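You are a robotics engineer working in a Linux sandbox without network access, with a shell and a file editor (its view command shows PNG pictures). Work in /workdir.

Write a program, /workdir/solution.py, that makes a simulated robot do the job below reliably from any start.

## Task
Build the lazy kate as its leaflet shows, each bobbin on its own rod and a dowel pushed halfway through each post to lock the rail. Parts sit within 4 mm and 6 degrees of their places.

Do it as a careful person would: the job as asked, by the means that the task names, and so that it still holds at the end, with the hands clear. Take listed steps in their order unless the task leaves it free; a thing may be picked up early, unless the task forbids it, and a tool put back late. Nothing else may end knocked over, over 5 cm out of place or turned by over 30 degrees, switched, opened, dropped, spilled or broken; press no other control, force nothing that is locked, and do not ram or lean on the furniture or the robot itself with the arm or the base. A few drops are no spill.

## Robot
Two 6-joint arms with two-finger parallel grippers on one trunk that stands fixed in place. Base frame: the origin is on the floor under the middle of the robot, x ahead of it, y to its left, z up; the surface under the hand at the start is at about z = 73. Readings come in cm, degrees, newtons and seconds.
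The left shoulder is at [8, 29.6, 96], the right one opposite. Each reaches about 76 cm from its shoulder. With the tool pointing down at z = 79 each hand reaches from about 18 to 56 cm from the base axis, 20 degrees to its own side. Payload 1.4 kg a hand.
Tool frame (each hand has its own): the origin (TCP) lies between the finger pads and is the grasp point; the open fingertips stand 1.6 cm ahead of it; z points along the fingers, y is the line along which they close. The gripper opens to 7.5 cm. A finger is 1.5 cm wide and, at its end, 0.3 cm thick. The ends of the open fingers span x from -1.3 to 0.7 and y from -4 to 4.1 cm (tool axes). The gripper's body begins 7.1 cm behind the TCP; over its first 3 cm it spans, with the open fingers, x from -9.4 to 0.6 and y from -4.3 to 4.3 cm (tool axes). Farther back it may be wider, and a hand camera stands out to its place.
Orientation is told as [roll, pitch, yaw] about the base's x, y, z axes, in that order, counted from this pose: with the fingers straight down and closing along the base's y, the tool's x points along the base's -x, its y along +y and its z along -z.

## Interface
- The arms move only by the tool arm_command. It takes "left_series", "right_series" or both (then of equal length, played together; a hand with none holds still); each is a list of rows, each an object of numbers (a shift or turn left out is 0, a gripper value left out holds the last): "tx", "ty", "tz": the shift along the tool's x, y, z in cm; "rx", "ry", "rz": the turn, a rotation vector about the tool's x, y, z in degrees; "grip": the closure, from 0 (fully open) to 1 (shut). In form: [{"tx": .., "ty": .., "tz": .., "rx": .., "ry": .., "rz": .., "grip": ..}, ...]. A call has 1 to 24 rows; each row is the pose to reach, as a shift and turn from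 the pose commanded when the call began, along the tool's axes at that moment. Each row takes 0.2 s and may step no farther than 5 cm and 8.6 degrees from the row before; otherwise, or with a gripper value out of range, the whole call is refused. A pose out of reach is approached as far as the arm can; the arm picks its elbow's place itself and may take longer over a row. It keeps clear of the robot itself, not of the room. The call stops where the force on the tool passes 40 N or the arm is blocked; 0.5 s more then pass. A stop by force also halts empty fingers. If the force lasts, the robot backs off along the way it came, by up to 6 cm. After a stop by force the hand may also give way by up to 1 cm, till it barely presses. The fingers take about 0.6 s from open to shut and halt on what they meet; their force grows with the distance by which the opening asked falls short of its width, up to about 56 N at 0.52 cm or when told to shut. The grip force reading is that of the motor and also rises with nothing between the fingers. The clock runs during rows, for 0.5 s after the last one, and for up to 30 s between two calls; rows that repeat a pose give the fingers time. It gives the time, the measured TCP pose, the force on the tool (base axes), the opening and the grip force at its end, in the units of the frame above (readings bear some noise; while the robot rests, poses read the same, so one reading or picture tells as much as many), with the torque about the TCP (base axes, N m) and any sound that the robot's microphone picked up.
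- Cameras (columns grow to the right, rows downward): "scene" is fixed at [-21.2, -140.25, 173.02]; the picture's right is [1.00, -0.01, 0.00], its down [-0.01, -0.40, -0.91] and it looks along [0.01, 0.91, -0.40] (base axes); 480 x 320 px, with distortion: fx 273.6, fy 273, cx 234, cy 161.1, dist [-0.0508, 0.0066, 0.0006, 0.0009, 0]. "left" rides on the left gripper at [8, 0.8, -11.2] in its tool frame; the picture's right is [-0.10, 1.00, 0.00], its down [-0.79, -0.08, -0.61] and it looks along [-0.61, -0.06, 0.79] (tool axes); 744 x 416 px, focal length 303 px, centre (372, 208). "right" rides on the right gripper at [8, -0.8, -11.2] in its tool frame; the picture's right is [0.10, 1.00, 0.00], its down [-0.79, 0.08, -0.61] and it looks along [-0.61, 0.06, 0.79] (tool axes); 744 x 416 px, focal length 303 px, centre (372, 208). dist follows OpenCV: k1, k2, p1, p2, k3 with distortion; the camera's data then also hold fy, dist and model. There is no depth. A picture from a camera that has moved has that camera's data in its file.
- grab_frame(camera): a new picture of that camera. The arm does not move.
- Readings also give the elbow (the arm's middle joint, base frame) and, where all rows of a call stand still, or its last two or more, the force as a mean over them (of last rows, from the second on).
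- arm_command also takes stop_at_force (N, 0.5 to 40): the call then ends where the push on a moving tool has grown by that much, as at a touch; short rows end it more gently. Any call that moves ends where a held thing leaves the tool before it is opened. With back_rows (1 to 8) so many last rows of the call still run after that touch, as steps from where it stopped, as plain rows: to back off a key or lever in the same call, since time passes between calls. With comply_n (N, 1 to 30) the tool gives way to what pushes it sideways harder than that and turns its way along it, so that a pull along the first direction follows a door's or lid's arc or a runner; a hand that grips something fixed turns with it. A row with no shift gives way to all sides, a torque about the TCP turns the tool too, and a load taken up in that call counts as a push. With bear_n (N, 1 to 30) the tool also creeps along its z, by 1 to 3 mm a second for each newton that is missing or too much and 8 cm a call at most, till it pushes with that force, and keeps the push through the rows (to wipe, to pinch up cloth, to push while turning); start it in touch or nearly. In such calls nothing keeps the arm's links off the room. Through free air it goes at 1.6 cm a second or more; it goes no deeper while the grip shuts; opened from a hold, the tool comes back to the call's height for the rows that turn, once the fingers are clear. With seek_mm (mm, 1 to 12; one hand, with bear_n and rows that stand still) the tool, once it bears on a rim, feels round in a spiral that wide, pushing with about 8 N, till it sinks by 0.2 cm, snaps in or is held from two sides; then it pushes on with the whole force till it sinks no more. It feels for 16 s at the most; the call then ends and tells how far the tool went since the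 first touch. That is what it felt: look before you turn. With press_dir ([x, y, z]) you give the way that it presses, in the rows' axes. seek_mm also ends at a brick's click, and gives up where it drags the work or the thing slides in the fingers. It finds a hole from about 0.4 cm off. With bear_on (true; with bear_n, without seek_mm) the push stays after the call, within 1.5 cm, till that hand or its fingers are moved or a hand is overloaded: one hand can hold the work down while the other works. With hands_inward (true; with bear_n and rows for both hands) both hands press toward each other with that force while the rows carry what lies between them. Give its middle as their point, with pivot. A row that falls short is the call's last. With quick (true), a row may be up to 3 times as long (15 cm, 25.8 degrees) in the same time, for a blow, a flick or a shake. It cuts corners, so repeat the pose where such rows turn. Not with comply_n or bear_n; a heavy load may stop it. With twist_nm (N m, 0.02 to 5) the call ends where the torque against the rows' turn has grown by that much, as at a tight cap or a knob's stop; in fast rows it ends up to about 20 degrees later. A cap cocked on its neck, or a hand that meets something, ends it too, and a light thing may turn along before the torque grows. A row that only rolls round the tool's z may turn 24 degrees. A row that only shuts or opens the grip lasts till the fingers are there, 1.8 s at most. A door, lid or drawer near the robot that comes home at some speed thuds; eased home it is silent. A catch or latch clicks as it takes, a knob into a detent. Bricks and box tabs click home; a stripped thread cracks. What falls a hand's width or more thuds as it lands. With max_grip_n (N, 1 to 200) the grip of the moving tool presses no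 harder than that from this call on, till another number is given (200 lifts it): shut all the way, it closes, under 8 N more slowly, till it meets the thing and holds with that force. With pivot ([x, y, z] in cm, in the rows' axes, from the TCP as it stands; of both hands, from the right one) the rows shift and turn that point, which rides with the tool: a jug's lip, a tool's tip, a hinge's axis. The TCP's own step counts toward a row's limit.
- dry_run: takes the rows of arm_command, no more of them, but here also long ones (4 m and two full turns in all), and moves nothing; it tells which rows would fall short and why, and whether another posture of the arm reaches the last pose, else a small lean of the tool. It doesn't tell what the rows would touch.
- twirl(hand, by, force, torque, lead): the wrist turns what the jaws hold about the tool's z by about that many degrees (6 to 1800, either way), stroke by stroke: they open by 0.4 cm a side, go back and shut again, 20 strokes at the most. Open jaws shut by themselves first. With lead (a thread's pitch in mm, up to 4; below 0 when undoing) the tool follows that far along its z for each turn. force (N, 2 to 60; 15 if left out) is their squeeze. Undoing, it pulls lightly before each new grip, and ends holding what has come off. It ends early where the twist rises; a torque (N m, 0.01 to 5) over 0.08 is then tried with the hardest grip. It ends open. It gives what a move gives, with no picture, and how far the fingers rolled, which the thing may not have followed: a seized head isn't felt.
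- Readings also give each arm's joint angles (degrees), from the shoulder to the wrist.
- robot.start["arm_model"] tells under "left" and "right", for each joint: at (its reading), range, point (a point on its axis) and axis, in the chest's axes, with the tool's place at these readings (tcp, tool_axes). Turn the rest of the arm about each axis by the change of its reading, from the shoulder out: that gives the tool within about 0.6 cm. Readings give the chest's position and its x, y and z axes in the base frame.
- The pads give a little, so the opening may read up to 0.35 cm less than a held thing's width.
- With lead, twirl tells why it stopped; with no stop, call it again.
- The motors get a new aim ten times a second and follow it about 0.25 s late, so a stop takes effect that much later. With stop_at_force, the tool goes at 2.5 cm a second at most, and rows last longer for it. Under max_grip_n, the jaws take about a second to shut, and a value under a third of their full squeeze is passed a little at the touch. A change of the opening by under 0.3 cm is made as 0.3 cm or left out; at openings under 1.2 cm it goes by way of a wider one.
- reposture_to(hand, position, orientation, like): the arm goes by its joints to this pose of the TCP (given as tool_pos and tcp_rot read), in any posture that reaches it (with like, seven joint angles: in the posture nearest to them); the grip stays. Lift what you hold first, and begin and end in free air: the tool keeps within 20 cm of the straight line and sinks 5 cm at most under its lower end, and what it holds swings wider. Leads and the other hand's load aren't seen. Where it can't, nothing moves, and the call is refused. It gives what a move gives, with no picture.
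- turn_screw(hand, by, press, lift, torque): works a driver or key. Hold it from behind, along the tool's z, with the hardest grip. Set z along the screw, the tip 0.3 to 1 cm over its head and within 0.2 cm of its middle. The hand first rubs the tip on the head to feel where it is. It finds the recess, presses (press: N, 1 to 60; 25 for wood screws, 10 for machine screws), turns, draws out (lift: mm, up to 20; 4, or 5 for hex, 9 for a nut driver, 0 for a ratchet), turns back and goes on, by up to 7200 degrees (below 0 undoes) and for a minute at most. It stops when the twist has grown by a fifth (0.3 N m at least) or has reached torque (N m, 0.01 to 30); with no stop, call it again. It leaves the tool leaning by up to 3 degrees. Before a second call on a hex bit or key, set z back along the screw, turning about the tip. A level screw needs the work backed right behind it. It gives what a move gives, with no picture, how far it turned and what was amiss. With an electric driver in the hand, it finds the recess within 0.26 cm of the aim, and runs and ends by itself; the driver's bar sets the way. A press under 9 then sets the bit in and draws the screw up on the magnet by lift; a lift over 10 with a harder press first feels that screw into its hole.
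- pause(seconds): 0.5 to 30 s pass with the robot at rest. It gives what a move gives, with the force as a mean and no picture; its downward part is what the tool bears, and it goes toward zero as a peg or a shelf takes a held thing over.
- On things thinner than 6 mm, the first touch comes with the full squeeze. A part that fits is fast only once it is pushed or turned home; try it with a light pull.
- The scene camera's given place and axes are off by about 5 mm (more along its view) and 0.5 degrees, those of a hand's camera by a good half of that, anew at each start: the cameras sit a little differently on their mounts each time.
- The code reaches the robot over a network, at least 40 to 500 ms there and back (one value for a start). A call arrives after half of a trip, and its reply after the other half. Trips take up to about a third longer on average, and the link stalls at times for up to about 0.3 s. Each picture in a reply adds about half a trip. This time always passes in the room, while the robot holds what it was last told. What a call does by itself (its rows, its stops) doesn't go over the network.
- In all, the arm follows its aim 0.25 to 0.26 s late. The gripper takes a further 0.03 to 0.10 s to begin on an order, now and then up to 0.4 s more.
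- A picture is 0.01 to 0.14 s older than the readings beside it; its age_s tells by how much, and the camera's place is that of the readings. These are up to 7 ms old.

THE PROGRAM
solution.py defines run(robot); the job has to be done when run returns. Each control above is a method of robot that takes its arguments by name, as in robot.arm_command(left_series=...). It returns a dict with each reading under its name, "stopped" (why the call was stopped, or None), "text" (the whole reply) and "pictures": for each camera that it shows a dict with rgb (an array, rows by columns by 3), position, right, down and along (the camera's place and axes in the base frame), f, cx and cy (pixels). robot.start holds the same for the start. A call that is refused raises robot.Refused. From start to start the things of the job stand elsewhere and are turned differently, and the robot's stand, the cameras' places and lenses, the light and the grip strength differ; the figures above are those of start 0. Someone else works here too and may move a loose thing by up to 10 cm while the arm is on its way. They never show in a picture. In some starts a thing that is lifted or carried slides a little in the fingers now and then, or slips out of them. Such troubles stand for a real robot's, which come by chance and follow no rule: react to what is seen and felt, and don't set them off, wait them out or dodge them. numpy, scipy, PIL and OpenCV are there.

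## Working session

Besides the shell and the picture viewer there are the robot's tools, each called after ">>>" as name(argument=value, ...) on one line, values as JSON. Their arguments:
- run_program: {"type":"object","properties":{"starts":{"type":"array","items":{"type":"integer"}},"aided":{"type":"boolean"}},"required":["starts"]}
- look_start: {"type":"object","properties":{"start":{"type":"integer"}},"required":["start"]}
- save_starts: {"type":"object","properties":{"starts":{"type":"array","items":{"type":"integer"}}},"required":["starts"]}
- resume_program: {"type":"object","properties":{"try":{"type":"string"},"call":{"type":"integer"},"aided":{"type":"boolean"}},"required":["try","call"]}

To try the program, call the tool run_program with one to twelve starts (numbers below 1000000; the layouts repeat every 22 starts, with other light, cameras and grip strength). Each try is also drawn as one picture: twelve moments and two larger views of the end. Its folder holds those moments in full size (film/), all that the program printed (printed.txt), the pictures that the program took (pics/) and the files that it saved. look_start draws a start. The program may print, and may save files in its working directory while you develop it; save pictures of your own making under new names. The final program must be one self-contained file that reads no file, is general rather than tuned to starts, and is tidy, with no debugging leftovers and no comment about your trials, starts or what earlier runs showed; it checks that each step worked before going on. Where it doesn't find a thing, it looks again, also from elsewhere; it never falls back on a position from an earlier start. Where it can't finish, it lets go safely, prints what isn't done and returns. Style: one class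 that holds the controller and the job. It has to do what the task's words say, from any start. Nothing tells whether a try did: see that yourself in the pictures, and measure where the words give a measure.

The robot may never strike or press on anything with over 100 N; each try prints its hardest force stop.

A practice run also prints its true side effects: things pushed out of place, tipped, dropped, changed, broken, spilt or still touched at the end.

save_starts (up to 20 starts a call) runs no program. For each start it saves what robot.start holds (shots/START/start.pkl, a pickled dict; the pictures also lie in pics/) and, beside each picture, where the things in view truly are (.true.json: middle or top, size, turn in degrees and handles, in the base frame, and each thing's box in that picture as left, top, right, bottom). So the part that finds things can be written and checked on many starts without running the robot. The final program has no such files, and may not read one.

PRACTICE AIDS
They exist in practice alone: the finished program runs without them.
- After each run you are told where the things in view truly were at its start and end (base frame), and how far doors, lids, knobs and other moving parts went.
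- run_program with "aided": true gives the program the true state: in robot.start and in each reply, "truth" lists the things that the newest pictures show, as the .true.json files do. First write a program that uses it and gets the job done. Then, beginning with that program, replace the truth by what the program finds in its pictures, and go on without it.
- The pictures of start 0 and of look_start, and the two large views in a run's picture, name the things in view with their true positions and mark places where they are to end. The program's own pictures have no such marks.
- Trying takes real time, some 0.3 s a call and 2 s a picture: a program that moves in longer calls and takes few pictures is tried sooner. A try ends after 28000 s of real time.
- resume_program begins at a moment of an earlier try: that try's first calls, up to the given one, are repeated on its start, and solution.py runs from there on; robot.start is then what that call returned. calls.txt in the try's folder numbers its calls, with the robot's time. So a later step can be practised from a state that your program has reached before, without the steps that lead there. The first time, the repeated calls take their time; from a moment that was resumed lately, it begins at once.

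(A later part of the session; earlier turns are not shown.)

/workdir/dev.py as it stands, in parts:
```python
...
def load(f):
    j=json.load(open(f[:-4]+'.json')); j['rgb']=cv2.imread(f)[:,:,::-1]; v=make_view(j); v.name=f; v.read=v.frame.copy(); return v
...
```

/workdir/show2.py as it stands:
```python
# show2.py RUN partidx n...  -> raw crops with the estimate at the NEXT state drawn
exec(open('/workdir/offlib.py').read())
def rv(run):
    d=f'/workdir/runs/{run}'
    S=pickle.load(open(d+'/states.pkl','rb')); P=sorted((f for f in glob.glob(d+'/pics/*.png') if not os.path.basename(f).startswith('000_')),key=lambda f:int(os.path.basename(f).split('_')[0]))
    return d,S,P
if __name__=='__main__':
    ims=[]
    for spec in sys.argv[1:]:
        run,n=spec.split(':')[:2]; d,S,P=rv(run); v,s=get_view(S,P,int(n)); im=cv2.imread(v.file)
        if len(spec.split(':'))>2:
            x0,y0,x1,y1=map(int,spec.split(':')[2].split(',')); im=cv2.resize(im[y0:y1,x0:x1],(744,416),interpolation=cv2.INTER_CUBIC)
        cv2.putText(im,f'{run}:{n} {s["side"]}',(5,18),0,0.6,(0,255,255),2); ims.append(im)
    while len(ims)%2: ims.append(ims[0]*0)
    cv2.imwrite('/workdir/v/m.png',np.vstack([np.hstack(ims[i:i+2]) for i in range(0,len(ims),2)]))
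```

```bash
cd /workdir && awk -F'[][]' '$2>=345 && $2<=400' runs/024_start7/notes.txt | cut -c1-230
```

```text
[345] anchor left 0.98 110 [-0.04  0.01  0.01  0.03 -0.05  0.03]
[346] anchor right 0.99 129 [ 0.02  0.    0.02 -0.03  0.01  0.09]
[346] seated blue bobbin [(0.74, 182, -0.05), (0.78, 185, -0.04), (0.76, 185, -0.05)]
[346] sight rod True 0.87 38 [ 0.02 -0.04 -0.01  0.25  0.21  0.  ] scan
[346] CONFIRM blue bobbin True height=-0.04 aside=0.09 angle=0.41 rise=0.00 est [ 1.18 -7.1   7.86] true [ 1.2 -7.   7.9] tilt 0 axial 0.01
[346] STEP red bobbin ck_346.pkl t=622.9 cpu=64
[347] anchor left 0.98 109 [-0.05 -0.    0.    0.02 -0.04  0.04]
[348] anchor right 0.98 131 [ 0.02  0.    0.01 -0.01 -0.01  0.04]
[348] sight rod True 0.46 61 [-0.16  0.42  0.   -3.26 -1.24  0.  ] scan
[348] SURVEY 2 [-0.04  0.03  0.  ] est [1.04 7.42 8.  ] true [1.4 7.1 8. ] tilt 2
[348] route left 0 0.0 2
[349] t=632.0 left n=24  tool=[-6.47  9.46 17.9 ] F=[-4.1, 0.2, 0.0] gap=6.08 
[350] t=633.4 left n=3  tool=[-6.33 10.19 17.42] F=[-2.9, 1.4, 0.2] gap=6.08 
[351] anchor left 0.97 148 [ 0.03  0.01 -0.09  0.09  0.01  0.04]
[351] sight rod False 0.27 124 [-0.16  0.43  0.   -3.21 -1.21 -0.  ] 
[351] SURVEY 3 [-0.04  0.03  0.  ] est [1.04 7.42 8.  ] true [1.4 7.1 8. ] tilt 2
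[352] anchor left 0.95 148 [ 0.01 -0.02 -0.04  0.05  0.01  0.  ]
[352] PLAN red bobbin right 9.2 grip [0.   0.   9.75] toolz [ 0.79 -0.21 -0.57] drop 1.0 stop None
[352] route right 0 4.1 3
[353] t=640.3 right n=23  tool=[ -0.97 -37.88  12.93] F=[2.8, 0.2, -1.0] gap=6.32 
[354] t=641.9 right n=1 {'max_grip_n': 200} tool=[ -0.94 -37.96  12.96] F=[1.3, -0.2, 0.9] gap=7.33 
[355] anchor right 0.23 30 [ 0.02  0.03  0.    0.1  -0.06  0.06]
[355] sight red bobbin False 0.13 97 [ 0.44  0.5   0.11 -0.47  0.94 -0.07] scan
[355] sight peg False 0.22 37 [ 0.13 -0.02 -0.03  0.6   0.1   0.01] 
[355] route right 0 0.0 2
[356] t=644.9 right n=7  tool=[-14.86 -36.24  17.57] F=[0.3, -0.6, -1.9] gap=7.33 
[357] anchor right 0.94 127 [ 0.    0.07 -0.1  -0.02 -0.04 -0.3 ]
[357] detect red bobbin 0.88 128 34.3 True [  5.49 -34.81   5.06] [-0.17 -0.58  0.99]
[357] detect red bobbin 0.91 128 39.1 True [  5.74 -34.82   4.97] [-0.17 -0.74  3.71]
[357] detect red bobbin 0.93 128 41.0 True [  5.68 -34.82   5.  ] [-0.12 -0.8  -0.  ]
[357] detect red bobbin 0.91 129 38.4 True [  5.79 -34.83   4.96] [-0.13 -0.78  3.42]
[357] detect red bobbin 0.27 94 -32.1 True [  9.28 -35.26   2.86] [-0.05 -0.48 32.59]
[357] detect red bobbin 0.27 94 -31.9 True [  9.21 -35.25   2.89] [-0.04 -0.33 31.83]
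[357] detect red bobbin 0.3 105 -32.6 True [  7.73 -34.66   2.92] [ -0.04   1.08 -18.02]
[357] detect red bobbin 0.3 105 -32.1 True [  7.83 -34.47   2.86] [ -0.17   0.7  -23.58]
[357] detect peg 1.0 7 2.7 False [ 10.09 -32.57   2.35] [ 0.04  0.01 -0.  ]
[357] route right 0 0.0 2
[358] t=648.4 right n=7  tool=[ -1.28 -35.4   18.54] F=[-5.0, -0.2, -1.4] gap=7.33 
[359] anchor right 1.0 91 [ 0.02  0.01 -0.04 -0.04 -0.1  -0.01]
[359] detect red bobbin 0.88 172 47.6 True [  5.74 -34.81   5.02] [ 0.07  0.1  -1.86]
[359] detect red bobbin 0.88 172 47.6 True [  5.75 -34.81   5.01] [0.07 0.11 0.35]
[359] detect red bobbin 0.88 172 47.6 True [  5.75 -34.81   5.01] [ 0.07  0.11 -0.82]
[359] detect red bobbin 0.88 172 47.6 True [  5.75 -34.81   5.01] [ 0.07  0.1  -0.33]
[359] detect red bobbin 0.21 141 -55.7 False [  8.37 -34.99   2.86] [  0.04   0.07 -14.15]
[359] detect red bobbin 0.26 155 -53.2 False [  8.11 -34.36   2.89] [-0.01 -0.11 10.93]
[359] detect red bobbin 0.25 155 -56.1 False [  8.12 -34.35   2.89] [ 0.07 -0.74 10.87]
[359] detect red bobbin 0.26 156 -53.7 False [  8.12 -34.35   2.88] [-0.02 -0.05 10.92]
[359] route right 0 0.0 2
[360] t=652.0 right n=8  tool=[ 11.96 -37.65  13.91] F=[1.3, 0.0, 0.0] gap=7.33 
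[361] anchor right 0.79 121 [ 0.03  0.1   0.04 -0.06 -0.13  0.07]
[361] detect peg 0.94 17 4.9 False [ 10.24 -32.56   2.37] [-0.11  0.6   0.01]
[361] detect peg 0.75 4 0.6 False [  8.64 -34.51   1.1 ] [ 0.02 -0.02  1.3 ]
[361] detect peg 0.57 14 -0.7 False [  9.85 -32.65   1.19] [  0.12  -0.17 -10.41]
[361] detect peg 0.5 10 -1.3 True [  8.67 -36.2    2.36] [0.09 0.18 0.  ]
[361] detect peg 0.04 25 -14.0 True [ 24.14 -19.92   2.35] [ 0. -0. -0.]
[361] detect peg 0.0 0 -5.0 False [ 25.97 -15.64   2.32] [ 3.25 -0.79 26.66]
[361] detect peg 0.0 0 -5.3 False [ 29.34 -12.09   0.92] [ 2.95 -1.89 28.53]
[361] detect peg 0.0 0 -3.4 False [ 29.01 -12.42   0.96] [-2.09 -0.9  15.32]
[361] route right 0 0.0 2
[362] t=657.8 right n=20  tool=[ 12.48 -45.74  13.85] F=[-5.6, 0.7, -0.9] gap=7.33 
[363] anchor right 1.0 27 [ 0.01 -0.05  0.04 -0.06 -0.07  0.  ]
[363] detect peg 0.0 0 -0.0 False [ 10.25 -32.57   2.35] [0. 0. 0.]
[363] detect peg 0.3 33 -9.9 True [  1.05 -61.53   0.17] [-0.03 -0.08 -0.71]
[363] detect peg 0.24 33 -12.8 True [  2.45 -61.74   0.12] [ 0.31 -0.59 -2.88]
[363] detect peg 0.23 35 -13.5 True [  2.12 -62.49   1.41] [ 0.15  0.32 -0.  ]
[363] detect peg 0.19 36 -15.6 False [  5.53 -62.15   1.42] [0.48 0.48 0.36]
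[363] route right 0 0.0 3
[364] t=664.3 right n=24  tool=[  8.02 -27.54  18.04] F=[4.6, 1.4, 0.4] gap=7.33 
[365] t=666.5 right n=7  tool=[  8.16 -22.62  16.38] F=[0.2, -1.0, 1.7] gap=7.33 
[366] anchor right 0.82 120 [-0.03  0.    0.01  0.2   0.04  0.05]
[366] detect peg 1.0 9 3.2 True [ 10.26 -32.65   2.35] [-0.01  0.26 -0.  ]
[366] detect peg 0.57 7 -0.2 True [ 11.36 -32.89   1.09] [ 0.   -0.01 -2.93]
[366] detect peg 0.31 16 -4.7 True [  9.13 -32.75   1.08] [-0.01 -0.04 -5.93]
[366] detect peg 1.0 9 3.1 True [ 10.25 -32.65   2.35] [ 0.   0.3 -0. ]
[366] detect peg 0.89 9 1.7 True [ 10.04 -33.07   2.35] [-0.26 -0.53 -0.  ]
[366] route left 0 0.0 2
[367] t=672.9 left n=23  tool=[-11.78  -2.38  18.38] F=[0.4, 0.0, 0.1] gap=6.08 
[368] anchor left 0.92 227 [-0.01 -0.01 -0.02  0.02  0.04 -0.04]
[368] detect peg 0.0 0 -0.0 False [ 10.25 -32.57   2.35] [0. 0. 0.]
[368] detect peg 0.17 6 -2.6 True [13.24 19.74  1.09] [ 0.    0.01 -0.7 ]
[368] detect peg 0.31 13 -4.3 True [11.49 19.77  1.01] [-0.09 -0.35  5.82]
[368] detect peg 0.36 14 -3.9 True [10.63 19.5   0.97] [-0.05 -0.36  2.  ]
[368] detect peg 0.77 13 2.1 True [ 8.06 18.42  1.12] [ 0.06 -0.07  1.15]
[368] detect peg 0.42 12 -2.2 True [13.44  9.2   1.09] [-0.01  0.02 -1.85]
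[368] detect peg 0.42 12 -2.2 True [13.38  9.18  1.1 ] [ 0.01 -0.02 -1.95]
[368] detect peg 0.38 16 -3.6 True [14.3   9.33  1.12] [-0.01  0.01 -3.33]
[368] route right 0 0.0 2
[369] t=679.8 right n=24  tool=[-11.16 -41.29  16.14] F=[2.0, -1.1, 0.1] gap=7.33 
[370] t=681.1 right n=2  tool=[-11.31 -41.28  16.26] F=[5.3, -2.0, 0.3] gap=7.33 
[371] anchor right 0.98 121 [ 0.16 -0.01 -0.14 -0.05 -0.14 -0.09]
[371] detect peg 0.0 0 -0.0 False [ 10.25 -32.57   2.35] [0. 0. 0.]
[371] route left 0 0.0 3
[372] t=685.4 left n=14  tool=[10.28  6.48 18.21] F=[-6.8, 1.3, -1.2] gap=6.08 
[373] anchor left 0.75 105 [-0.07  0.01  0.03  0.05 -0.12  0.03]
[373] detect peg 1.0 26 9.0 True [ 10.28 -32.67   2.3 ] [-0.52 -0.77 -0.02]
[373] detect peg 0.0 0 -0.0 True [-1.81 -4.86  3.49] [0. 0. 0.]
[373] detect peg 0.0 0 -0.0 True [-1.86 -4.94  3.49] [0. 0. 0.]
[373] detect peg 0.0 0 -0.0 True [-1.9  -4.71  3.49] [0. 0. 0.]
[373] detect peg 0.0 0 -0.0 True [-1.95 -4.78  3.49] [0. 0. 0.]
[373] detect peg 0.0 0 -0.0 True [-0.22  1.44  4.75] [0. 0. 0.]
[373] detect peg 0.33 9 -2.5 True [-12.76  -9.33   1.1 ] [0.06 0.04 1.17]
[373] detect peg 0.2 10 -4.2 True [-12.92  -9.65   1.13] [-0.12 -0.09 -2.59]
[373] route right 0 0.0 2
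[374] t=689.2 right n=10  tool=[  4.6  -23.14  15.18] F=[-5.9, -1.2, -0.5] gap=7.33 
[375] anchor right 0.95 140 [-0.04  0.1   0.02 -0.01  0.01  0.12]
[375] detect peg 1.0 34 12.3 True [ 10.25 -32.51   2.38] [-0.39 -0.75  0.01]
[375] detect peg 0.44 36 -5.7 True [ 10.89 -32.81   1.13] [-0.02 -0.05  0.39]
[375] detect peg 1.0 34 12.3 True [ 10.24 -32.5    2.39] [-0.4  -0.78  0.01]
[375] detect peg 0.44 36 -5.6 True [ 10.91 -32.78   1.12] [0.01 0.02 0.04]
[375] detect peg 0.37 35 -8.6 True [ 11.72 -33.15   2.43] [-0.41  0.12  0.04]
[375] route right 0 0.0 2
[376] t=694.8 right n=19  tool=[  9.93 -31.47  16.98] F=[6.0, 0.6, 0.3] gap=7.33 
[377] anchor right 0.96 113 [-0.11  0.1  -0.03 -0.04  0.01  0.05]
[377] detect peg 0.81 27 4.9 True [ 10.27 -32.44   2.35] [ 0.47  0.38 -0.  ]
[377] detect peg 0.53 34 -2.9 True [ 10.41 -33.28   1.16] [-0.31 -0.11  0.1 ]
[377] detect peg 0.48 31 -4.2 True [ 10.  -33.3   1.1] [-0.38 -0.02  3.61]
[377] detect peg 0.81 27 4.9 True [ 10.27 -32.44   2.35] [ 0.45  0.36 -0.  ]
[377] detect peg 0.0 0 -2.5 False [ 32.04 -12.81   0.99] [ 0.74 -1.5   6.71]
[377] detect peg 0.0 16 -9.6 True [ 33.1  -14.52   1.09] [0. 0. 0.]
[377] detect peg 0.0 20 -12.0 True [ 32.21 -16.33   2.35] [0. 0. 0.]
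[377] detect peg 0.0 21 -12.6 True [ 32.96 -15.38   2.35] [0. 0. 0.]
[377] PLAN red bobbin right 9.3 grip [0.   0.   9.75] toolz [ 0.82 -0.03 -0.58] drop 1.0 stop None
[377] route right 0 0.0 3
[378] t=701.5 right n=24  tool=[  1.54 -34.81  13.17] F=[3.3, 0.5, 0.8] gap=7.33 
[379] t=702.8 right n=2  tool=[  1.28 -34.77  12.91] F=[3.3, 0.4, -0.3] gap=7.33 
[380] anchor right 0.89 47 [ 0.02  0.06 -0.04 -0.06 -0.09  0.03]
[380] sight red bobbin True 0.92 92 [-0.06  0.   -0.01 -0.08 -0.67  0.22] scan
[380] sight peg None 1.0 6 [ 0.07 -0.09 -0.01 -0.01 -0.02  0.  ] 
[381] t=705.1 right n=4  tool=[  3.44 -34.76  11.37] F=[-3.1, 2.1, 1.5] gap=7.33 
[382] anchor right 0.85 39 [-0.05  0.06  0.02 -0.09 -0.07 -0.05]
[382] sight red bobbin True 0.87 98 [-0.09  0.02 -0.08 -0.11  0.19 -0.  ] 
[382] sight peg None 1.0 5 [ 0.01 -0.06  0.   -0.17 -0.03 -0.  ] 
[383] t=707.9 right n=6 {'stop_at_force': 15} tool=[  5.86 -34.82   9.7 ] F=[-3.0, 0.0, 1.1] gap=7.33 
[383] miss [ 0.14  0.03 -0.15]
[384] t=709.8 right n=1 {'max_grip_n': 40} tool=[  5.85 -34.8    9.68] F=[-1.2, -0.2, 0.6] gap=5.34 
[385] t=711.8 right n=6  tool=[  5.66 -34.82  12.18] F=[1.8, 0.7, -3.6] gap=5.34 
[386] anchor right 0.81 31 [-0.06  0.07  0.   -0.15 -0.05 -0.06]
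[386] held own red bobbin True 0.97 109 [ 0.05 -0.01 -0.03  0.25 -0.31  0.05]
[386] PLAN red bobbin right 4.3 grip [0.16 0.02 9.78] toolz [ 0.81 -0.02 -0.58] drop 1.0 stop None
[386] route left 0 0.0 2
[387] t=716.5 left n=14  tool=[-18.03  30.92  28.18] F=[-1.8, 0.1, -1.2] gap=6.08 
[387] route right 60 50.6 3
[388] t=722.2 right n=24  tool=[ 0.81  7.98 28.49] F=[-3.7, -4.0, -2.1] gap=5.34 
[389] t=723.2 right n=1  tool=[ 0.85  8.12 28.29] F=[-3.9, -2.8, -2.1] gap=5.34 
[389] route left 0 0.0 2
[390] t=726.7 left n=13  tool=[-5.09 18.85 17.86] F=[-0.4, 0.2, 2.6] gap=6.08 
[391] anchor right 0.97 35 [-0.01  0.02  0.    0.02 -0.04  0.14]
[392] anchor left 0.93 96 [-0.02  0.07 -0.01 -0.09 -0.04  0.16]
[392] held own red bobbin True 0.95 110 [-0.02  0.    0.    0.07  0.08 -0.01]
[392] held witness red bobbin True 0.96 71 [0.06 0.14 0.16 0.7  0.22 0.24]
[392] steady rod 0.34 80 [-0.02 -0.01  0.    0.22 -0.53  0.09]
[392] sight rod True 0.82 79 [ 0.36 -0.2  -0.01  1.26  3.2   0.03] scan
[392] OFF height=15.78 aside=1.88 angle=0.69 rise=0.00 est [ 0.73  8.04 23.66] true [ 0.7  8.1 23.6] tilt 0 | host est [1.56 6.8  7.99] true [1.4 7.1 8. ] tilt 2 doubt [-0.24  0.44  0.  ]
[393] t=732.1 right n=9 {'stop_at_force': 15} tool=[ 2.08  6.9  26.77] F=[1.6, 1.0, 1.5] gap=5.34 
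[394] anchor right 0.98 56 [-0.02 -0.04 -0.03 -0.13  0.06 -0.03]
[395] anchor left 0.91 94 [-0.04  0.05 -0.02 -0.05  0.03  0.07]
[395] held own red bobbin True 0.96 110 [-0.02 -0.08 -0.05 -0.76  0.25 -0.03]
[395] held witness red bobbin True 0.97 67 [0.09 0.11 0.13 0.1  0.29 0.24]
[395] steady rod 0.86 80 [ 0.18 -0.3   0.01  1.1   0.66  0.04]
[395] OFF height=14.15 aside=0.40 angle=0.22 rise=0.00 est [ 1.96  6.69 22.04] true [ 2.   6.7 22. ] tilt 1 | host est [1.66 6.65 8.01] true [1.4 7.1 8. ] tilt 2 doubt [-0.24  0.44  0.  ]
[396] t=736.6 right n=9 {'stop_at_force': 15} tool=[ 2.29  6.56 25.8 ] F=[1.6, 2.1, -0.1] gap=5.34 
[397] anchor right 0.95 60 [-0.03  0.01 -0.03 -0.04  0.09  0.11]
[398] anchor left 0.94 94 [-0.04  0.04 -0.01 -0.04  0.02  0.05]
[398] held own red bobbin True 0.96 111 [-0.05 -0.05 -0.06 -0.59  0.25 -0.01]
[398] held witness red bobbin True 0.97 65 [0.04 0.08 0.1  0.06 0.21 0.2 ]
[398] steady rod 0.88 78 [ 0.14 -0.27 -0.    0.99  0.56 -0.  ]
[398] OFF height=13.17 aside=0.38 angle=0.46 rise=0.00 est [ 2.1   6.38 21.06] true [ 2.1  6.5 21. ] tilt 2 | host est [1.73 6.51 8.02] true [1.4 7.1 8. ] tilt 2 doubt [-0.24  0.44  0.  ]
[398] ERR [ 0.36  0.22 -0.  ]
[399] t=741.4 right n=9 {'stop_at_force': 15} tool=[ 2.41  6.25 25.52] F=[3.1, 3.8, 0.0] gap=5.34 
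[400] anchor right 0.98 57 [ 0.01 -0.03 -0.01 -0.04  0.04 -0.08]
```

```bash
cd /workdir && python show2.py 024_start7:352 024_start7:368 024_start7:373 024_start7:391 024_start7:392 024_start7:398 && awk -F'[][]' '$2>400 && $2<=450' runs/024_start7/notes.txt | grep -v anchor | cut -c1-230
```

```text
[401] held own red bobbin True 0.96 111 [-0.01 -0.08 -0.04 -0.6   0.19 -0.01]
[401] held witness red bobbin True 0.95 62 [0.06 0.05 0.09 0.06 0.22 0.23]
[401] steady rod 0.91 79 [ 0.12 -0.21  0.    0.75  0.44  0.03]
[401] OFF height=12.96 aside=0.21 angle=0.10 rise=0.00 est [ 2.31  6.03 20.85] true [ 2.4  6.  20.8] tilt 1 | host est [1.79 6.39 8.04] true [1.4 7.1 8. ] tilt 2 doubt [-0.24  0.44  0.  ]
[401] ERR [ 0.21  0.17 -0.  ]
[402] t=746.2 right n=9 {'stop_at_force': 15} tool=[ 2.61  6.02 25.86] F=[3.8, 3.7, 1.1] gap=5.34 
[404] held own red bobbin True 0.95 111 [-0.05 -0.05 -0.04 -0.49  0.25 -0.06]
[404] held witness red bobbin True 0.97 62 [ 0.04  0.05  0.11 -0.05  0.24  0.14]
[404] steady rod 0.9 80 [ 0.08 -0.1   0.01  0.35  0.22  0.09]
[404] OFF height=13.24 aside=0.07 angle=0.06 rise=0.00 est [ 2.47  5.82 21.13] true [ 2.5  5.9 21.1] tilt 1 | host est [1.84 6.34 8.05] true [1.4 7.1 8. ] tilt 2 doubt [-0.24  0.44  0.  ]
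[404] ERR [ 0.1   0.08 -0.  ]
[405] t=750.9 right n=9 {'stop_at_force': 15} tool=[ 2.73  5.96 25.85] F=[1.1, 2.3, -0.2] gap=5.34 
[407] held own red bobbin True 0.96 111 [-0.03 -0.06 -0.03 -0.47  0.17 -0.02]
[407] held witness red bobbin True 0.97 61 [ 0.04  0.05  0.09 -0.08  0.24  0.12]
[407] steady rod 0.91 80 [ 0.11 -0.19 -0.    0.65  0.4   0.09]
[407] OFF height=13.28 aside=0.21 angle=0.24 rise=0.00 est [ 2.61  5.79 21.18] true [ 2.6  5.8 21.1] tilt 1 | host est [1.89 6.24 8.06] true [1.4 7.1 8. ] tilt 2 doubt [-0.24  0.43  0.  ]
[407] ERR [ 0.25  0.07 -0.  ]
[408] t=755.7 right n=9 {'stop_at_force': 15} tool=[ 2.81  5.71 25.73] F=[2.7, 1.4, -0.2] gap=5.34 
[410] held own red bobbin True 0.96 111 [-0.04 -0.05 -0.04 -0.46  0.17 -0.05]
[410] held witness red bobbin True 0.97 62 [0.04 0.06 0.07 0.01 0.25 0.17]
[410] steady rod 0.9 80 [ 0.07 -0.13  0.    0.43  0.25  0.01]
[410] OFF height=13.12 aside=0.06 angle=0.16 rise=0.00 est [ 2.64  5.49 21.02] true [ 2.6  5.5 21. ] tilt 1 | host est [1.93 6.16 8.07] true [1.4 7.1 8. ] tilt 2 doubt [-0.24  0.43  0.  ]
[410] ERR [ 0.11  0.09 -0.  ]
[411] t=761.3 right n=14 {'stop_at_force': 12} tool=[ 3.17  6.09 25.11] F=[2.6, 2.0, 5.9] gap=5.34 
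[413] held own red bobbin True 0.96 107 [-0.07 -0.11  0.05 -1.21  0.78 -0.02]
[413] held witness red bobbin True 0.97 58 [0.06 0.09 0.06 0.14 0.23 0.14]
[413] sight rod True 0.86 59 [ 0.55  0.14 -0.   -1.43  4.8   0.01] scan
[413] OFF height=12.67 aside=1.54 angle=0.98 rise=0.00 est [ 3.13  5.98 20.54] true [ 3.1  6.  20.5] tilt 0 | host est [1.75 7.14 8.  ] true [1.6 7.4 8. ] tilt 5 doubt [-0.26  0.44  0.  ]
[414] t=766.1 right n=10 {'stop_at_force': 20} tool=[ 2.75  7.16 27.35] F=[-4.1, -3.8, -1.5] gap=5.34 
[414] TROUBLE the red bobbin does not go in
[414] route right 0 0.0 3
[415] t=770.6 right n=18  tool=[-18.5  -36.2   28.33] F=[-1.1, 0.2, -3.0] gap=5.34 
[417] sight rod True 0.72 123 [ 0.01 -0.   -0.01 -0.1   0.17  0.  ] scan
[417] SURVEY 2 [-0.02  0.04  0.  ] est [1.21 7.   7.99] true [1.2 7.  8. ] tilt 0
[417] route left 0 0.0 2
[418] t=777.7 left n=24  tool=[-6.31 10.43 17.9 ] F=[4.2, -0.7, -0.7] gap=6.08 
[419] t=779.9 left n=7  tool=[-5.7 10.2 17.5] F=[-2.5, 0.4, -1.0] gap=6.08 
[420] sight rod True 0.51 184 [ 0.02 -0.02 -0.01  0.08  0.22  0.  ] 
[420] SURVEY 3 [-0.01  0.02  0.  ] est [1.22 6.98 7.99] true [1.2 7.  8. ] tilt 0
[420] PLAN red bobbin right 4.1 grip [0.2  0.04 9.65] toolz [ 0.27  0.05 -0.96] drop 1.0 stop None
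[420] route left 0 0.0 2
[421] t=785.5 left n=20  tool=[-18.37  30.84  28.61] F=[2.0, -0.3, 0.7] gap=6.08 
[421] route right 0 0.0 3
[422] t=790.0 right n=18  tool=[ 1.2   6.81 27.7 ] F=[-3.6, -3.2, -3.0] gap=5.34 
[422] route left 0 0.0 2
[423] t=793.3 left n=12  tool=[-16.45  13.74  20.86] F=[1.8, -0.1, 1.2] gap=6.08 
[425] held own red bobbin True 0.93 106 [-0.04 -0.03 -0.03 -0.56  0.34 -0.03]
[425] held witness red bobbin True 0.94 33 [ 0.09  0.09 -0.   -0.08 -0.   -0.  ]
[425] steady rod 0.76 78 [ 0.   -0.    0.02 -0.02  0.    0.  ]
[425] OFF height=15.13 aside=0.46 angle=1.64 rise=0.00 est [ 0.91  6.66 23.04] true [ 0.9  6.7 23. ] tilt 2 | host est [1.23 6.97 8.01] true [1.2 7.  8. ] tilt 0 doubt [-0.01  0.02  0.  ]
[426] t=797.7 right n=9 {'stop_at_force': 15} tool=[ 1.48  7.14 26.84] F=[2.8, 2.3, 0.0] gap=5.34 
[428] held own red bobbin True 0.95 106 [-0.03 -0.02 -0.03 -0.35  0.32 -0.02]
[428] held witness red bobbin True 0.98 42 [ 0.04  0.07 -0.04 -0.33  0.3  -0.01]
[428] steady rod 0.77 78 [-0.   -0.   -0.01  0.02 -0.   -0.  ]
[428] OFF height=14.21 aside=0.05 angle=0.67 rise=0.00 est [ 1.3   6.99 22.11] true [ 1.3  7.  22.1] tilt 1 | host est [1.23 6.97 8.  ] true [1.2 7.  8. ] tilt 0 doubt [-0.01  0.02  0.  ]
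[429] t=802.2 right n=9 {'stop_at_force': 15} tool=[ 1.36  7.1  25.88] F=[0.5, 2.1, 0.3] gap=5.34 
[431] held own red bobbin True 0.95 106 [-0.02 -0.03  0.   -0.17  0.1   0.01]
[431] held witness red bobbin True 0.94 51 [ 0.01  0.04  0.08 -0.06  0.08  0.  ]
[431] steady rod 0.75 75 [ 0.    0.01 -0.   -0.06  0.01 -0.  ]
[431] OFF height=13.36 aside=0.04 angle=0.46 rise=0.00 est [ 1.28  7.   21.26] true [ 1.3  7.  21.3] tilt 0 | host est [1.23 6.97 8.  ] true [1.2 7.  8. ] tilt 0 doubt [-0.01  0.02  0.  ]
[431] ERR [ 0.02  0.02 -0.  ]
[432] t=807.6 right n=14 {'stop_at_force': 12} tool=[ 1.43  7.11 24.34] F=[0.6, -0.1, 1.0] gap=5.34 
[434] held own red bobbin True 0.94 107 [-0.02 -0.05 -0.02 -0.02  0.09  0.04]
[434] held witness red bobbin True 0.95 60 [ 0.01  0.09 -0.    0.07  0.01 -0.04]
[434] sight rod True 0.7 66 [ 0.02 -0.02 -0.    0.06  0.2   0.  ] 
[434] OFF height=11.70 aside=0.03 angle=0.12 rise=0.00 est [ 1.27  7.   19.6 ] true [ 1.3  7.  19.6] tilt 0 | host est [1.22 6.98 8.  ] true [1.2 7.  8. ] tilt 0 doubt [-0.44  0.35  0.  ]
[435] t=814.8 right n=19 {'stop_at_force': 12} tool=[ 1.43  7.18 13.56] F=[0.1, -1.2, 0.6] gap=5.34 
[437] held own red bobbin True 0.94 109 [-0.02 -0.02  0.02 -0.03  0.01  0.  ]
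[437] held witness red bobbin True 0.86 86 [ 0.02  0.14 -0.05  0.01  0.17 -0.17]
[437] sight rod True 0.82 22 [ 0.32  0.27 -0.01 -2.1   2.53 -0.  ] scan
[437] OFF height=0.93 aside=0.06 angle=0.55 rise=0.00 est [1.3  7.06 8.82] true [1.4 7.1 8.9] tilt 0 | host est [1.52 7.27 7.99] true [1.3 7.1 8. ] tilt 1 doubt [0.13 0.14 0.  ]
[438] t=818.0 right n=1 {'max_grip_n': 200} tool=[ 1.57  7.37 13.66] F=[1.1, 1.0, 0.1] gap=6.16 
[439] t=820.5 right n=8  tool=[-1.44  4.49 16.2 ] F=[2.9, 2.8, 0.3] gap=6.16 
[441] seated red bobbin [(0.87, 189, -0.07), (0.87, 191, -0.06), (0.87, 191, -0.07)]
[441] sight rod True 0.78 49 [-0.01 -0.07  0.    0.56 -0.11 -0.  ] scan
[441] CONFIRM red bobbin True height=-0.06 aside=0.06 angle=0.45 rise=0.00 est [1.15 6.96 7.84] true [1.2 7.  7.9] tilt 0 axial 0.01
[441] STEP rail ck_441.pkl t=820.5 cpu=84
[443] sight post True 0.78 58 [-0.01 -0.05  0.    0.1  -0.16  0.68] 
[443] sight post False 0.02 168 [-0.01  0.04  0.   -0.03  0.01  0.03] 
[443] sight post False 0.03 167 [ 0.22  0.46  0.   -2.73  1.2   0.06] scan
[443] SURVEY 2 [0.08 0.09 0.  ] est [  1.19 -12.85   8.8 ] true [  1.2 -12.8   8.8] tilt 0
[444] PLAN rail left 8.0 grip [0.   0.5  1.47] toolz [ 0.   -0.5  -0.87] drop 0.0 stop None
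[444] route right 0 0.0 3
[445] t=829.5 right n=20  tool=[-18.07 -36.21  28.59] F=[2.0, 0.4, 1.1] gap=6.16 
[446] t=830.8 left n=1 {'max_grip_n': 200} tool=[-16.49  13.74  20.85] F=[1.6, 0.6, 0.7] gap=4.8 
[446] route left 0 0.0 2
[447] t=833.2 left n=8  tool=[-14.19   3.08   7.13] F=[-2.4, 0.3, 1.2] gap=4.8 
[448] sight rail True 0.99 153 [ 0.02  0.02  0.07  0.15  0.17 -0.06] scan
[449] t=835.6 left n=4  tool=[-13.76   1.74   4.71] F=[-2.3, 1.3, 1.3] gap=4.8 
[450] sight rail True 1.0 153 [ 0.03 -0.03  0.06  0.11  0.08 -0.01] 
```

View /workdir/v/m.png

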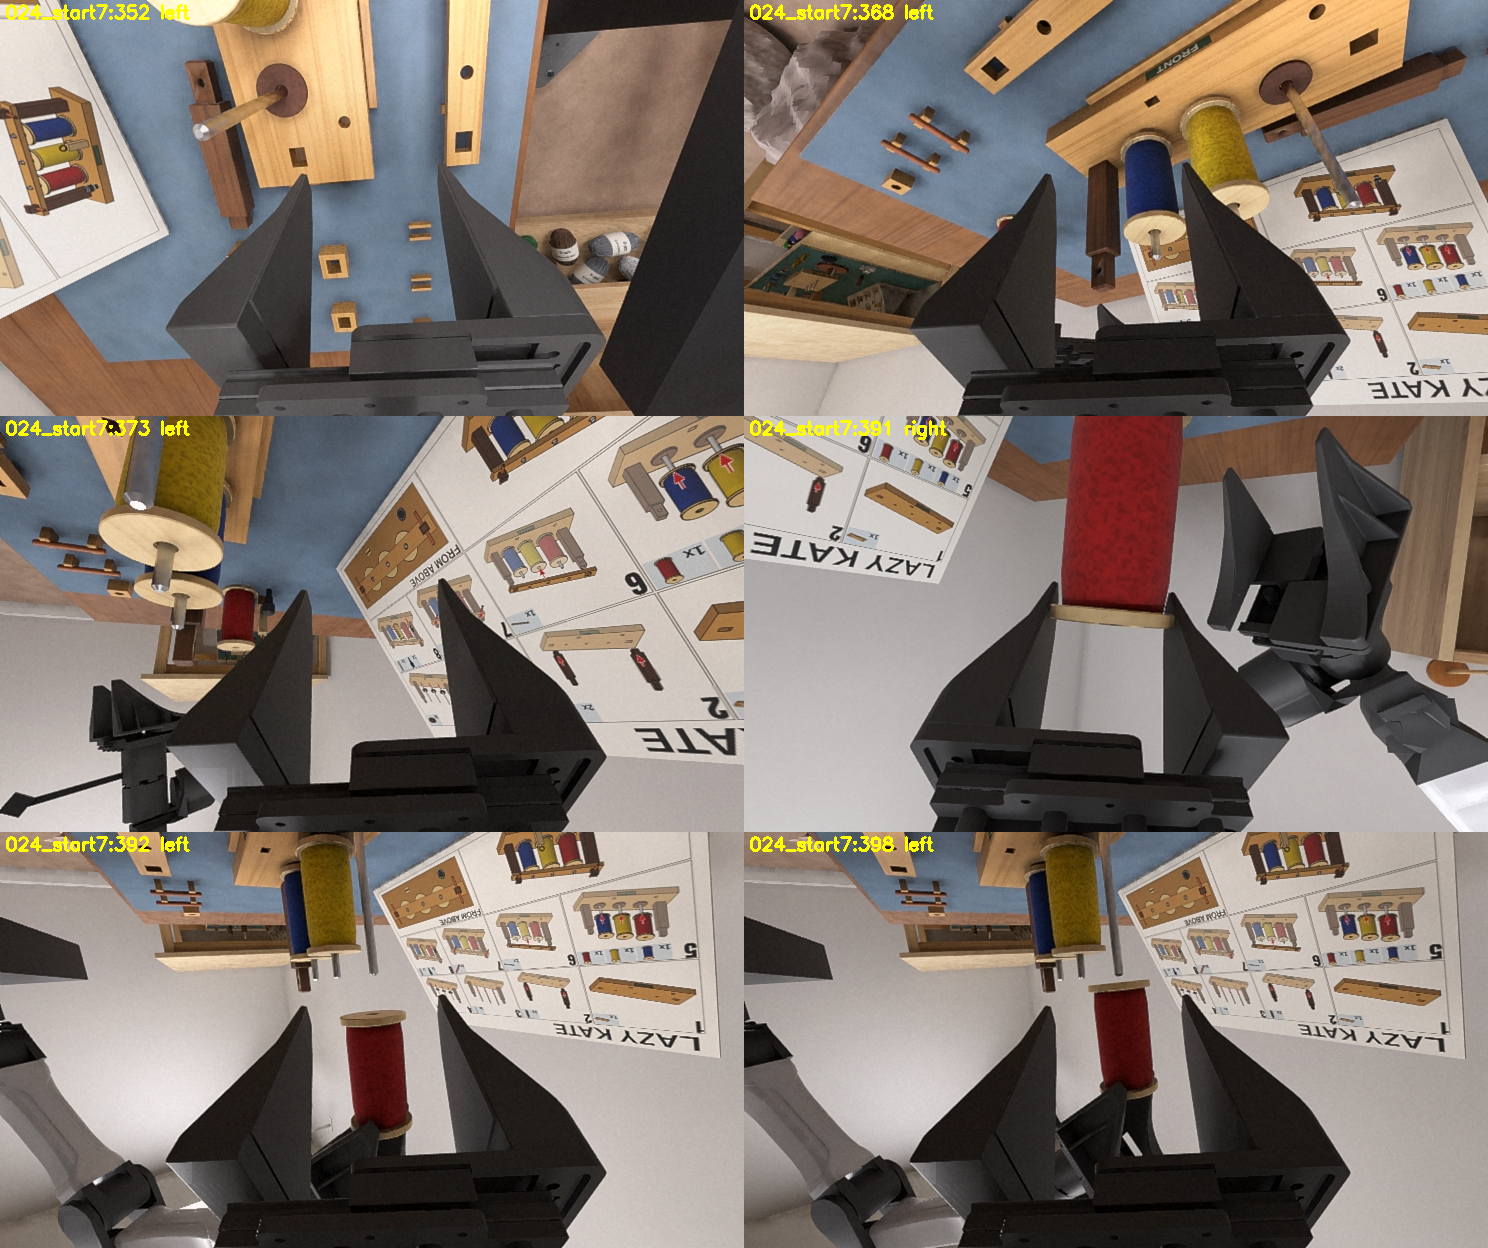

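```bash
cd /workdir && grep -E "STEP|CONFIRM|TROUBLE|STOP|thud|sound|route [a-z]+ [0-9]+ [1-9][0-9]" runs/024_start7/notes.txt | cut -c1-200 | head -50; python - <<'E'
exec(open('/workdir/show2.py').read().split("if __name__")[0])
import glob,os
d,S,P=rv('024_start7')
for s in S:
    f=P[s['pic']-1][:-4]+'.true.json'
    if not os.path.exists(f): continue
    T=json.load(open(f))['things']
    ps=[(t['centre'],t['tilt']) for t in T if 'post' in t['name']]
    if s['n']<360: print(s['n'],s['side'],ps)
E
```

```text
[6] STEP post ck_6.pkl t=8.1 cpu=1
[45] CONFIRM post True height=0.03 aside=0.05 angle=0.34 rise=0.00 est [  1.27 -12.84   8.83] true [  1.2 -12.8   8.8] tilt 0 axial 0.01
[45] STEP post ck_45.pkl t=74.9 cpu=10
[81] CONFIRM post True height=0.01 aside=0.01 angle=0.36 rise=0.00 est [ 1.22 12.78  8.81] true [ 1.2 12.8  8.8] tilt 0 axial 0.01
[81] STEP rod ck_81.pkl t=135.3 cpu=18
[83] TROUBLE the left arm did not arrive: None
[84] t=145.4 left n=11  tool=[ 4.32 24.35 11.91] F=[-1.3, -0.3, 0.7] gap=2.46 STOP stopped in row 11 (left hand): the held thing left the tool; the commanded pose is now the measured one stopped in ro
[84] TROUBLE the left arm did not arrive: stopped in row 11 (left hand): the held thing left the tool; the commanded pose is now the measured one
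[114] CONFIRM rod True height=-0.13 aside=0.19 angle=1.70 rise=0.00 est [ 1.2  -6.84  7.87] true [ 1.2 -6.8  8. ] tilt 2 axial 0.02
[114] STEP rod ck_114.pkl t=201.5 cpu=22
[114] route left 60 42.0 3
[143] CONFIRM rod True height=-0.14 aside=0.04 angle=0.13 rise=0.00 est [ 1.25 -0.07  7.85] true [1.2 0.  8. ] tilt 0 axial 0.02
[143] STEP rod ck_143.pkl t=248.6 cpu=26
[172] CONFIRM rod True height=-0.13 aside=0.03 angle=0.13 rise=0.00 est [1.24 6.95 7.87] true [1.3 7.  8. ] tilt 0 axial 0.02
[172] STEP washer ck_172.pkl t=299.2 cpu=30
[204] CONFIRM washer True height=-0.13 aside=0.17 angle=0.92 rise=0.00 est [ 1.34 -6.93  2.53] true [ 1.1 -6.9  2.6] tilt 0 axial 0.05
[204] STEP washer ck_204.pkl t=358.7 cpu=35
[238] CONFIRM washer True height=-0.01 aside=0.14 angle=1.81 rise=0.00 est [ 1.35 -0.11  2.61] true [ 1.3 -0.1  2.6] tilt 0 axial 0.02
[238] STEP washer ck_238.pkl t=420.2 cpu=41
[270] CONFIRM washer True height=-0.03 aside=0.12 angle=1.08 rise=0.00 est [1.34 6.99 2.63] true [1.3 7.  2.6] tilt 0 axial 0.02
[270] STEP yellow bobbin ck_270.pkl t=477.1 cpu=46
[286] route left 30 22.1 5
[306] CONFIRM yellow bobbin True height=0.03 aside=0.16 angle=0.87 rise=0.00 est [1.1  0.09 7.89] true [1.2 0.  7.9] tilt 0 axial 0.01
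[306] STEP blue bobbin ck_306.pkl t=550.9 cpu=54
[346] CONFIRM blue bobbin True height=-0.04 aside=0.09 angle=0.41 rise=0.00 est [ 1.18 -7.1   7.86] true [ 1.2 -7.   7.9] tilt 0 axial 0.01
[346] STEP red bobbin ck_346.pkl t=622.9 cpu=64
[387] route right 60 50.6 3
[414] TROUBLE the red bobbin does not go in
[441] CONFIRM red bobbin True height=-0.06 aside=0.06 angle=0.45 rise=0.00 est [1.15 6.96 7.84] true [1.2 7.  7.9] tilt 0 axial 0.01
[441] STEP rail ck_441.pkl t=820.5 cpu=84
[475] CONFIRM rail True height=-0.38 aside=0.09 angle=1.96 rise=0.43 est [ 1.31 -0.04 13.8 ] true [ 1.3  0.  13.8] tilt 2 axial 0.01
[475] STEP dowel ck_475.pkl t=876.2 cpu=91
[512] CONFIRM dowel True height=2.54 aside=0.28 angle=0.61 rise=0.00 est [ -1.32 -12.69  15.03] true [ -1.3 -12.7  15.1] tilt 33 axial 0.07
[546] CONFIRM dowel True height=0.05 aside=0.13 angle=1.23 rise=0.00 est [  1.18 -12.75  15.16] true [  1.2 -12.8  15.2] tilt 26 axial 0.01
[546] STEP dowel ck_546.pkl t=998.7 cpu=99
[597] CONFIRM dowel False height=2.32 aside=0.22 angle=0.22 rise=0.00 est [-1.1  12.74 15.08] true [-2.  21.3  0.4] tilt 7 axial 0.04
[643] CONFIRM dowel True height=-0.10 aside=0.95 angle=1.01 rise=0.00 est [ 1.32 12.88 14.36] true [ 1.3 12.9 14.3] tilt 25 axial 0.03
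[669] CONFIRM dowel True height=-0.06 aside=1.05 angle=6.62 rise=0.00 est [ 1.28 13.04 14.3 ] true [ 1.3 13.1 14.3] tilt 92 axial 0.02
[688] CONFIRM dowel True height=-0.14 aside=1.12 angle=3.53 rise=0.00 est [ 1.35 13.31 14.33] true [ 1.3 13.3 14.3] tilt 155 axial 0.02
[705] t=1281.9 right n=8  tool=[-4.72  8.97 19.35] F=[2.1, 3.6, -0.4] gap=1.33 heard: thud
[716] CONFIRM dowel False height=-0.09 aside=0.08 angle=0.53 rise=0.00 est [ 1.31 12.74 15.23] true [  1.1 -12.8  15.2] tilt 23 axial 0.04
[727] TROUBLE no hand can get at the dowel
[738] TROUBLE no hand can get at the dowel
[749] TROUBLE no hand can get at the dowel
[760] TROUBLE no hand can get at the dowel
[771] TROUBLE no hand can get at the dowel
[782] TROUBLE no hand can get at the dowel
[793] TROUBLE no hand can get at the dowel
[804] TROUBLE no hand can get at the dowel
[816] TROUBLE no hand can get at the dowel
```

```bash
cd /workdir && awk -F'[][]' '$2>=76 && $2<=100' runs/024_start7/notes.txt | cut -c1-330; python show2.py 024_start7:80 024_start7:81 024_start7:86 024_start7:88 2>&1 | tail -2
```

```text
[76] anchor left 0.97 270 [-0.01 -0.04  0.1   0.01 -0.19 -0.1 ]
[77] anchor right 0.98 206 [ 0.   -0.03  0.01  0.    0.01  0.06]
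[77] held own post True 0.85 143 [-0.02 -0.03  0.05  0.08  1.03  0.27]
[77] held witness post True 0.88 52 [-0.09  0.03  0.18  0.11  0.71 -0.11]
[77] sight base True 1.0 212 [ 0.03 -0.02  0.   -0.02  0.    0.01] 
[77] OFF height=-0.06 aside=0.08 angle=0.28 rise=0.00 est [ 1.31 12.77  8.74] true [ 1.3 12.8  8.8] tilt 0 | host est [ 0.03 -0.02  1.2 ] true [0.  0.  1.2] tilt 0 doubt [-0.01 -0.    0.  ]
[78] t=132.8 left n=1 {'max_grip_n': 200} tool=[ 1.37 12.77 11.19] F=[-0.5, 0.6, -0.4] gap=3.51 
[79] t=135.3 left n=8  tool=[-1.02 12.69 14.58] F=[2.5, -0.3, -0.5] gap=3.51 
[80] anchor left 1.0 275 [ 0.    0.04 -0.05  0.    0.07  0.07]
[81] anchor right 0.98 207 [ 0.02 -0.02 -0.   -0.01  0.01  0.03]
[81] seated post [(0.83, 264, -0.21), (0.88, 265, 0.01), (0.83, 264, -0.21)]
[81] sight base True 1.0 223 [ 0.03 -0.02  0.   -0.    0.02  0.02] 
[81] CONFIRM post True height=0.01 aside=0.01 angle=0.36 rise=0.00 est [ 1.22 12.78  8.81] true [ 1.2 12.8  8.8] tilt 0 axial 0.01
[81] STEP rod ck_81.pkl t=135.3 cpu=18
[81] PLAN rod left 10.3 grip [0. 0. 7.] toolz [ 0.77  0.   -0.64] drop 0.0 stop None
[82] t=138.4 left n=1 {'max_grip_n': 200} tool=[-1.11 12.75 14.48] F=[3.5, -1.8, 0.1] gap=2.73 
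[82] route left 0 0.0 4
[83] t=142.5 left n=16  tool=[ 8.17 23.1  13.72] F=[-2.0, -2.1, 9.0] gap=2.73 
[83] TROUBLE the left arm did not arrive: None
[83] PLAN rod left 9.7 grip [ 0.  0. 10.] toolz [ 0.64  0.   -0.77] drop 0.0 stop None
[83] route left 0 0.0 2
[84] t=145.4 left n=11  tool=[ 4.32 24.35 11.91] F=[-1.3, -0.3, 0.7] gap=2.46 STOP stopped in row 11 (left hand): the held thing left the tool; the commanded pose is now the measured one stopped in row 11 (left hand): the held thing left the tool; the commanded pose is now the measured one
[84] TROUBLE the left arm did not arrive: stopped in row 11 (left hand): the held thing left the tool; the commanded pose is now the measured one
[84] PLAN rod left 9.5 grip [0. 0. 7.] toolz [ 0.74 -0.2  -0.64] drop 0.0 stop None
[84] route left 0 0.0 4
[85] t=149.6 left n=16  tool=[ 5.9  25.12 10.63] F=[0.0, 0.6, 1.6] gap=2.46 
[86] anchor left 0.87 131 [ 0.05  0.03  0.09  0.12 -0.12  0.18]
[86] sight rod True 0.86 119 [ 0.17  0.31 -0.01 -2.98  0.92  0.01] scan
[87] t=152.1 left n=5  tool=[ 8.32 24.93  8.48] F=[-1.4, 0.5, 1.6] gap=2.46 
[88] anchor left 0.89 163 [-0.   -0.04 -0.05  0.02  0.1   0.03]
[88] sight rod True 0.78 103 [ 0.19  0.3  -0.   -3.    1.17 -0.02] 
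[89] t=154.7 left n=6 {'stop_at_force': 15} tool=[10.21 24.32  7.07] F=[-3.5, 0.0, 1.9] gap=2.46 
[89] miss [ 0.07 -0.05  0.03]
[90] t=156.0 left n=1 {'max_grip_n': 200} tool=[10.27 24.28  7.13] F=[-1.7, 0.6, 2.0] gap=0.66 
[91] t=158.6 left n=9  tool=[10.07 24.33 10.88] F=[0.0, -0.1, -3.0] gap=0.66 
[92] anchor left 0.89 81 [ 0.03  0.01 -0.    0.02  0.06  0.07]
[92] held own rod True 0.69 61 [-0.04  0.03  0.05  0.02  0.04 -0.01]
[92] PLAN rod left 5.0 grip [ 0.08 -0.03  7.12] toolz [ 0.72 -0.23 -0.65] drop 0.0 stop None
[92] route right 0 0.0 2
[93] t=163.9 right n=18  tool=[-18.01 -36.62  28.46] F=[1.2, -0.1, 1.5] gap=7.49 
[93] route left 0 0.0 3
[94] t=168.0 left n=16  tool=[ 1.39 -6.68 15.24] F=[-2.8, 1.9, -0.5] gap=0.66 
[94] route right 0 0.0 2
[95] t=170.9 right n=10  tool=[-12.91 -21.83  14.58] F=[1.0, -0.2, 0.5] gap=7.49 
[96] anchor left 0.98 84 [ 0.14 -0.1   0.02  0.08 -0.16 -0.24]
[97] anchor right 0.9 281 [-0.14 -0.16 -0.04 -0.11 -0.13 -0.02]
[97] held own rod True 0.88 59 [-0.08  0.1   0.04 -0.92 -0.62 -0.02]
[97] held witness rod True 0.69 39 [ 0.08 -0.09  0.04  1.04  0.93 -0.  ]
[97] sight base True 0.87 179 [ 0.02 -0.02  0.    0.03 -0.04  0.05] 
[97] OFF height=7.72 aside=0.36 angle=0.63 rise=0.00 est [ 1.38 -6.7  15.72] true [ 1.4 -6.7 15.7] tilt 1 | host est [ 0.02 -0.02  1.2 ] doubt [-0.01 -0.01  0.  ]
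[98] t=176.1 left n=9 {'stop_at_force': 15} tool=[ 1.35 -7.37 11.37] F=[-0.4, -0.1, 1.7] gap=0.66 
[99] anchor left 0.98 120 [ 0.07 -0.02 -0.05  0.11 -0.03  0.04]
[100] anchor right 0.9 278 [-0.05 -0.03 -0.02  0.   -0.06 -0.03]
[100] held own rod True 0.69 59 [-0.04  0.01  0.05  0.19 -0.18 -0.03]
[100] held witness rod True 0.67 39 [ 0.02 -0.03 -0.02  0.61  0.62  0.04]
[100] sight base True 0.86 229 [ 0.02 -0.03  0.    0.04 -0.05  0.06] 
[100] OFF height=3.70 aside=0.19 angle=0.66 rise=0.00 est [ 1.27 -7.21 11.7 ] true [ 1.3 -7.2 11.6] tilt 1 | host est [ 0.02 -0.03  1.2 ] doubt [-0.    0.01  0.  ]
```

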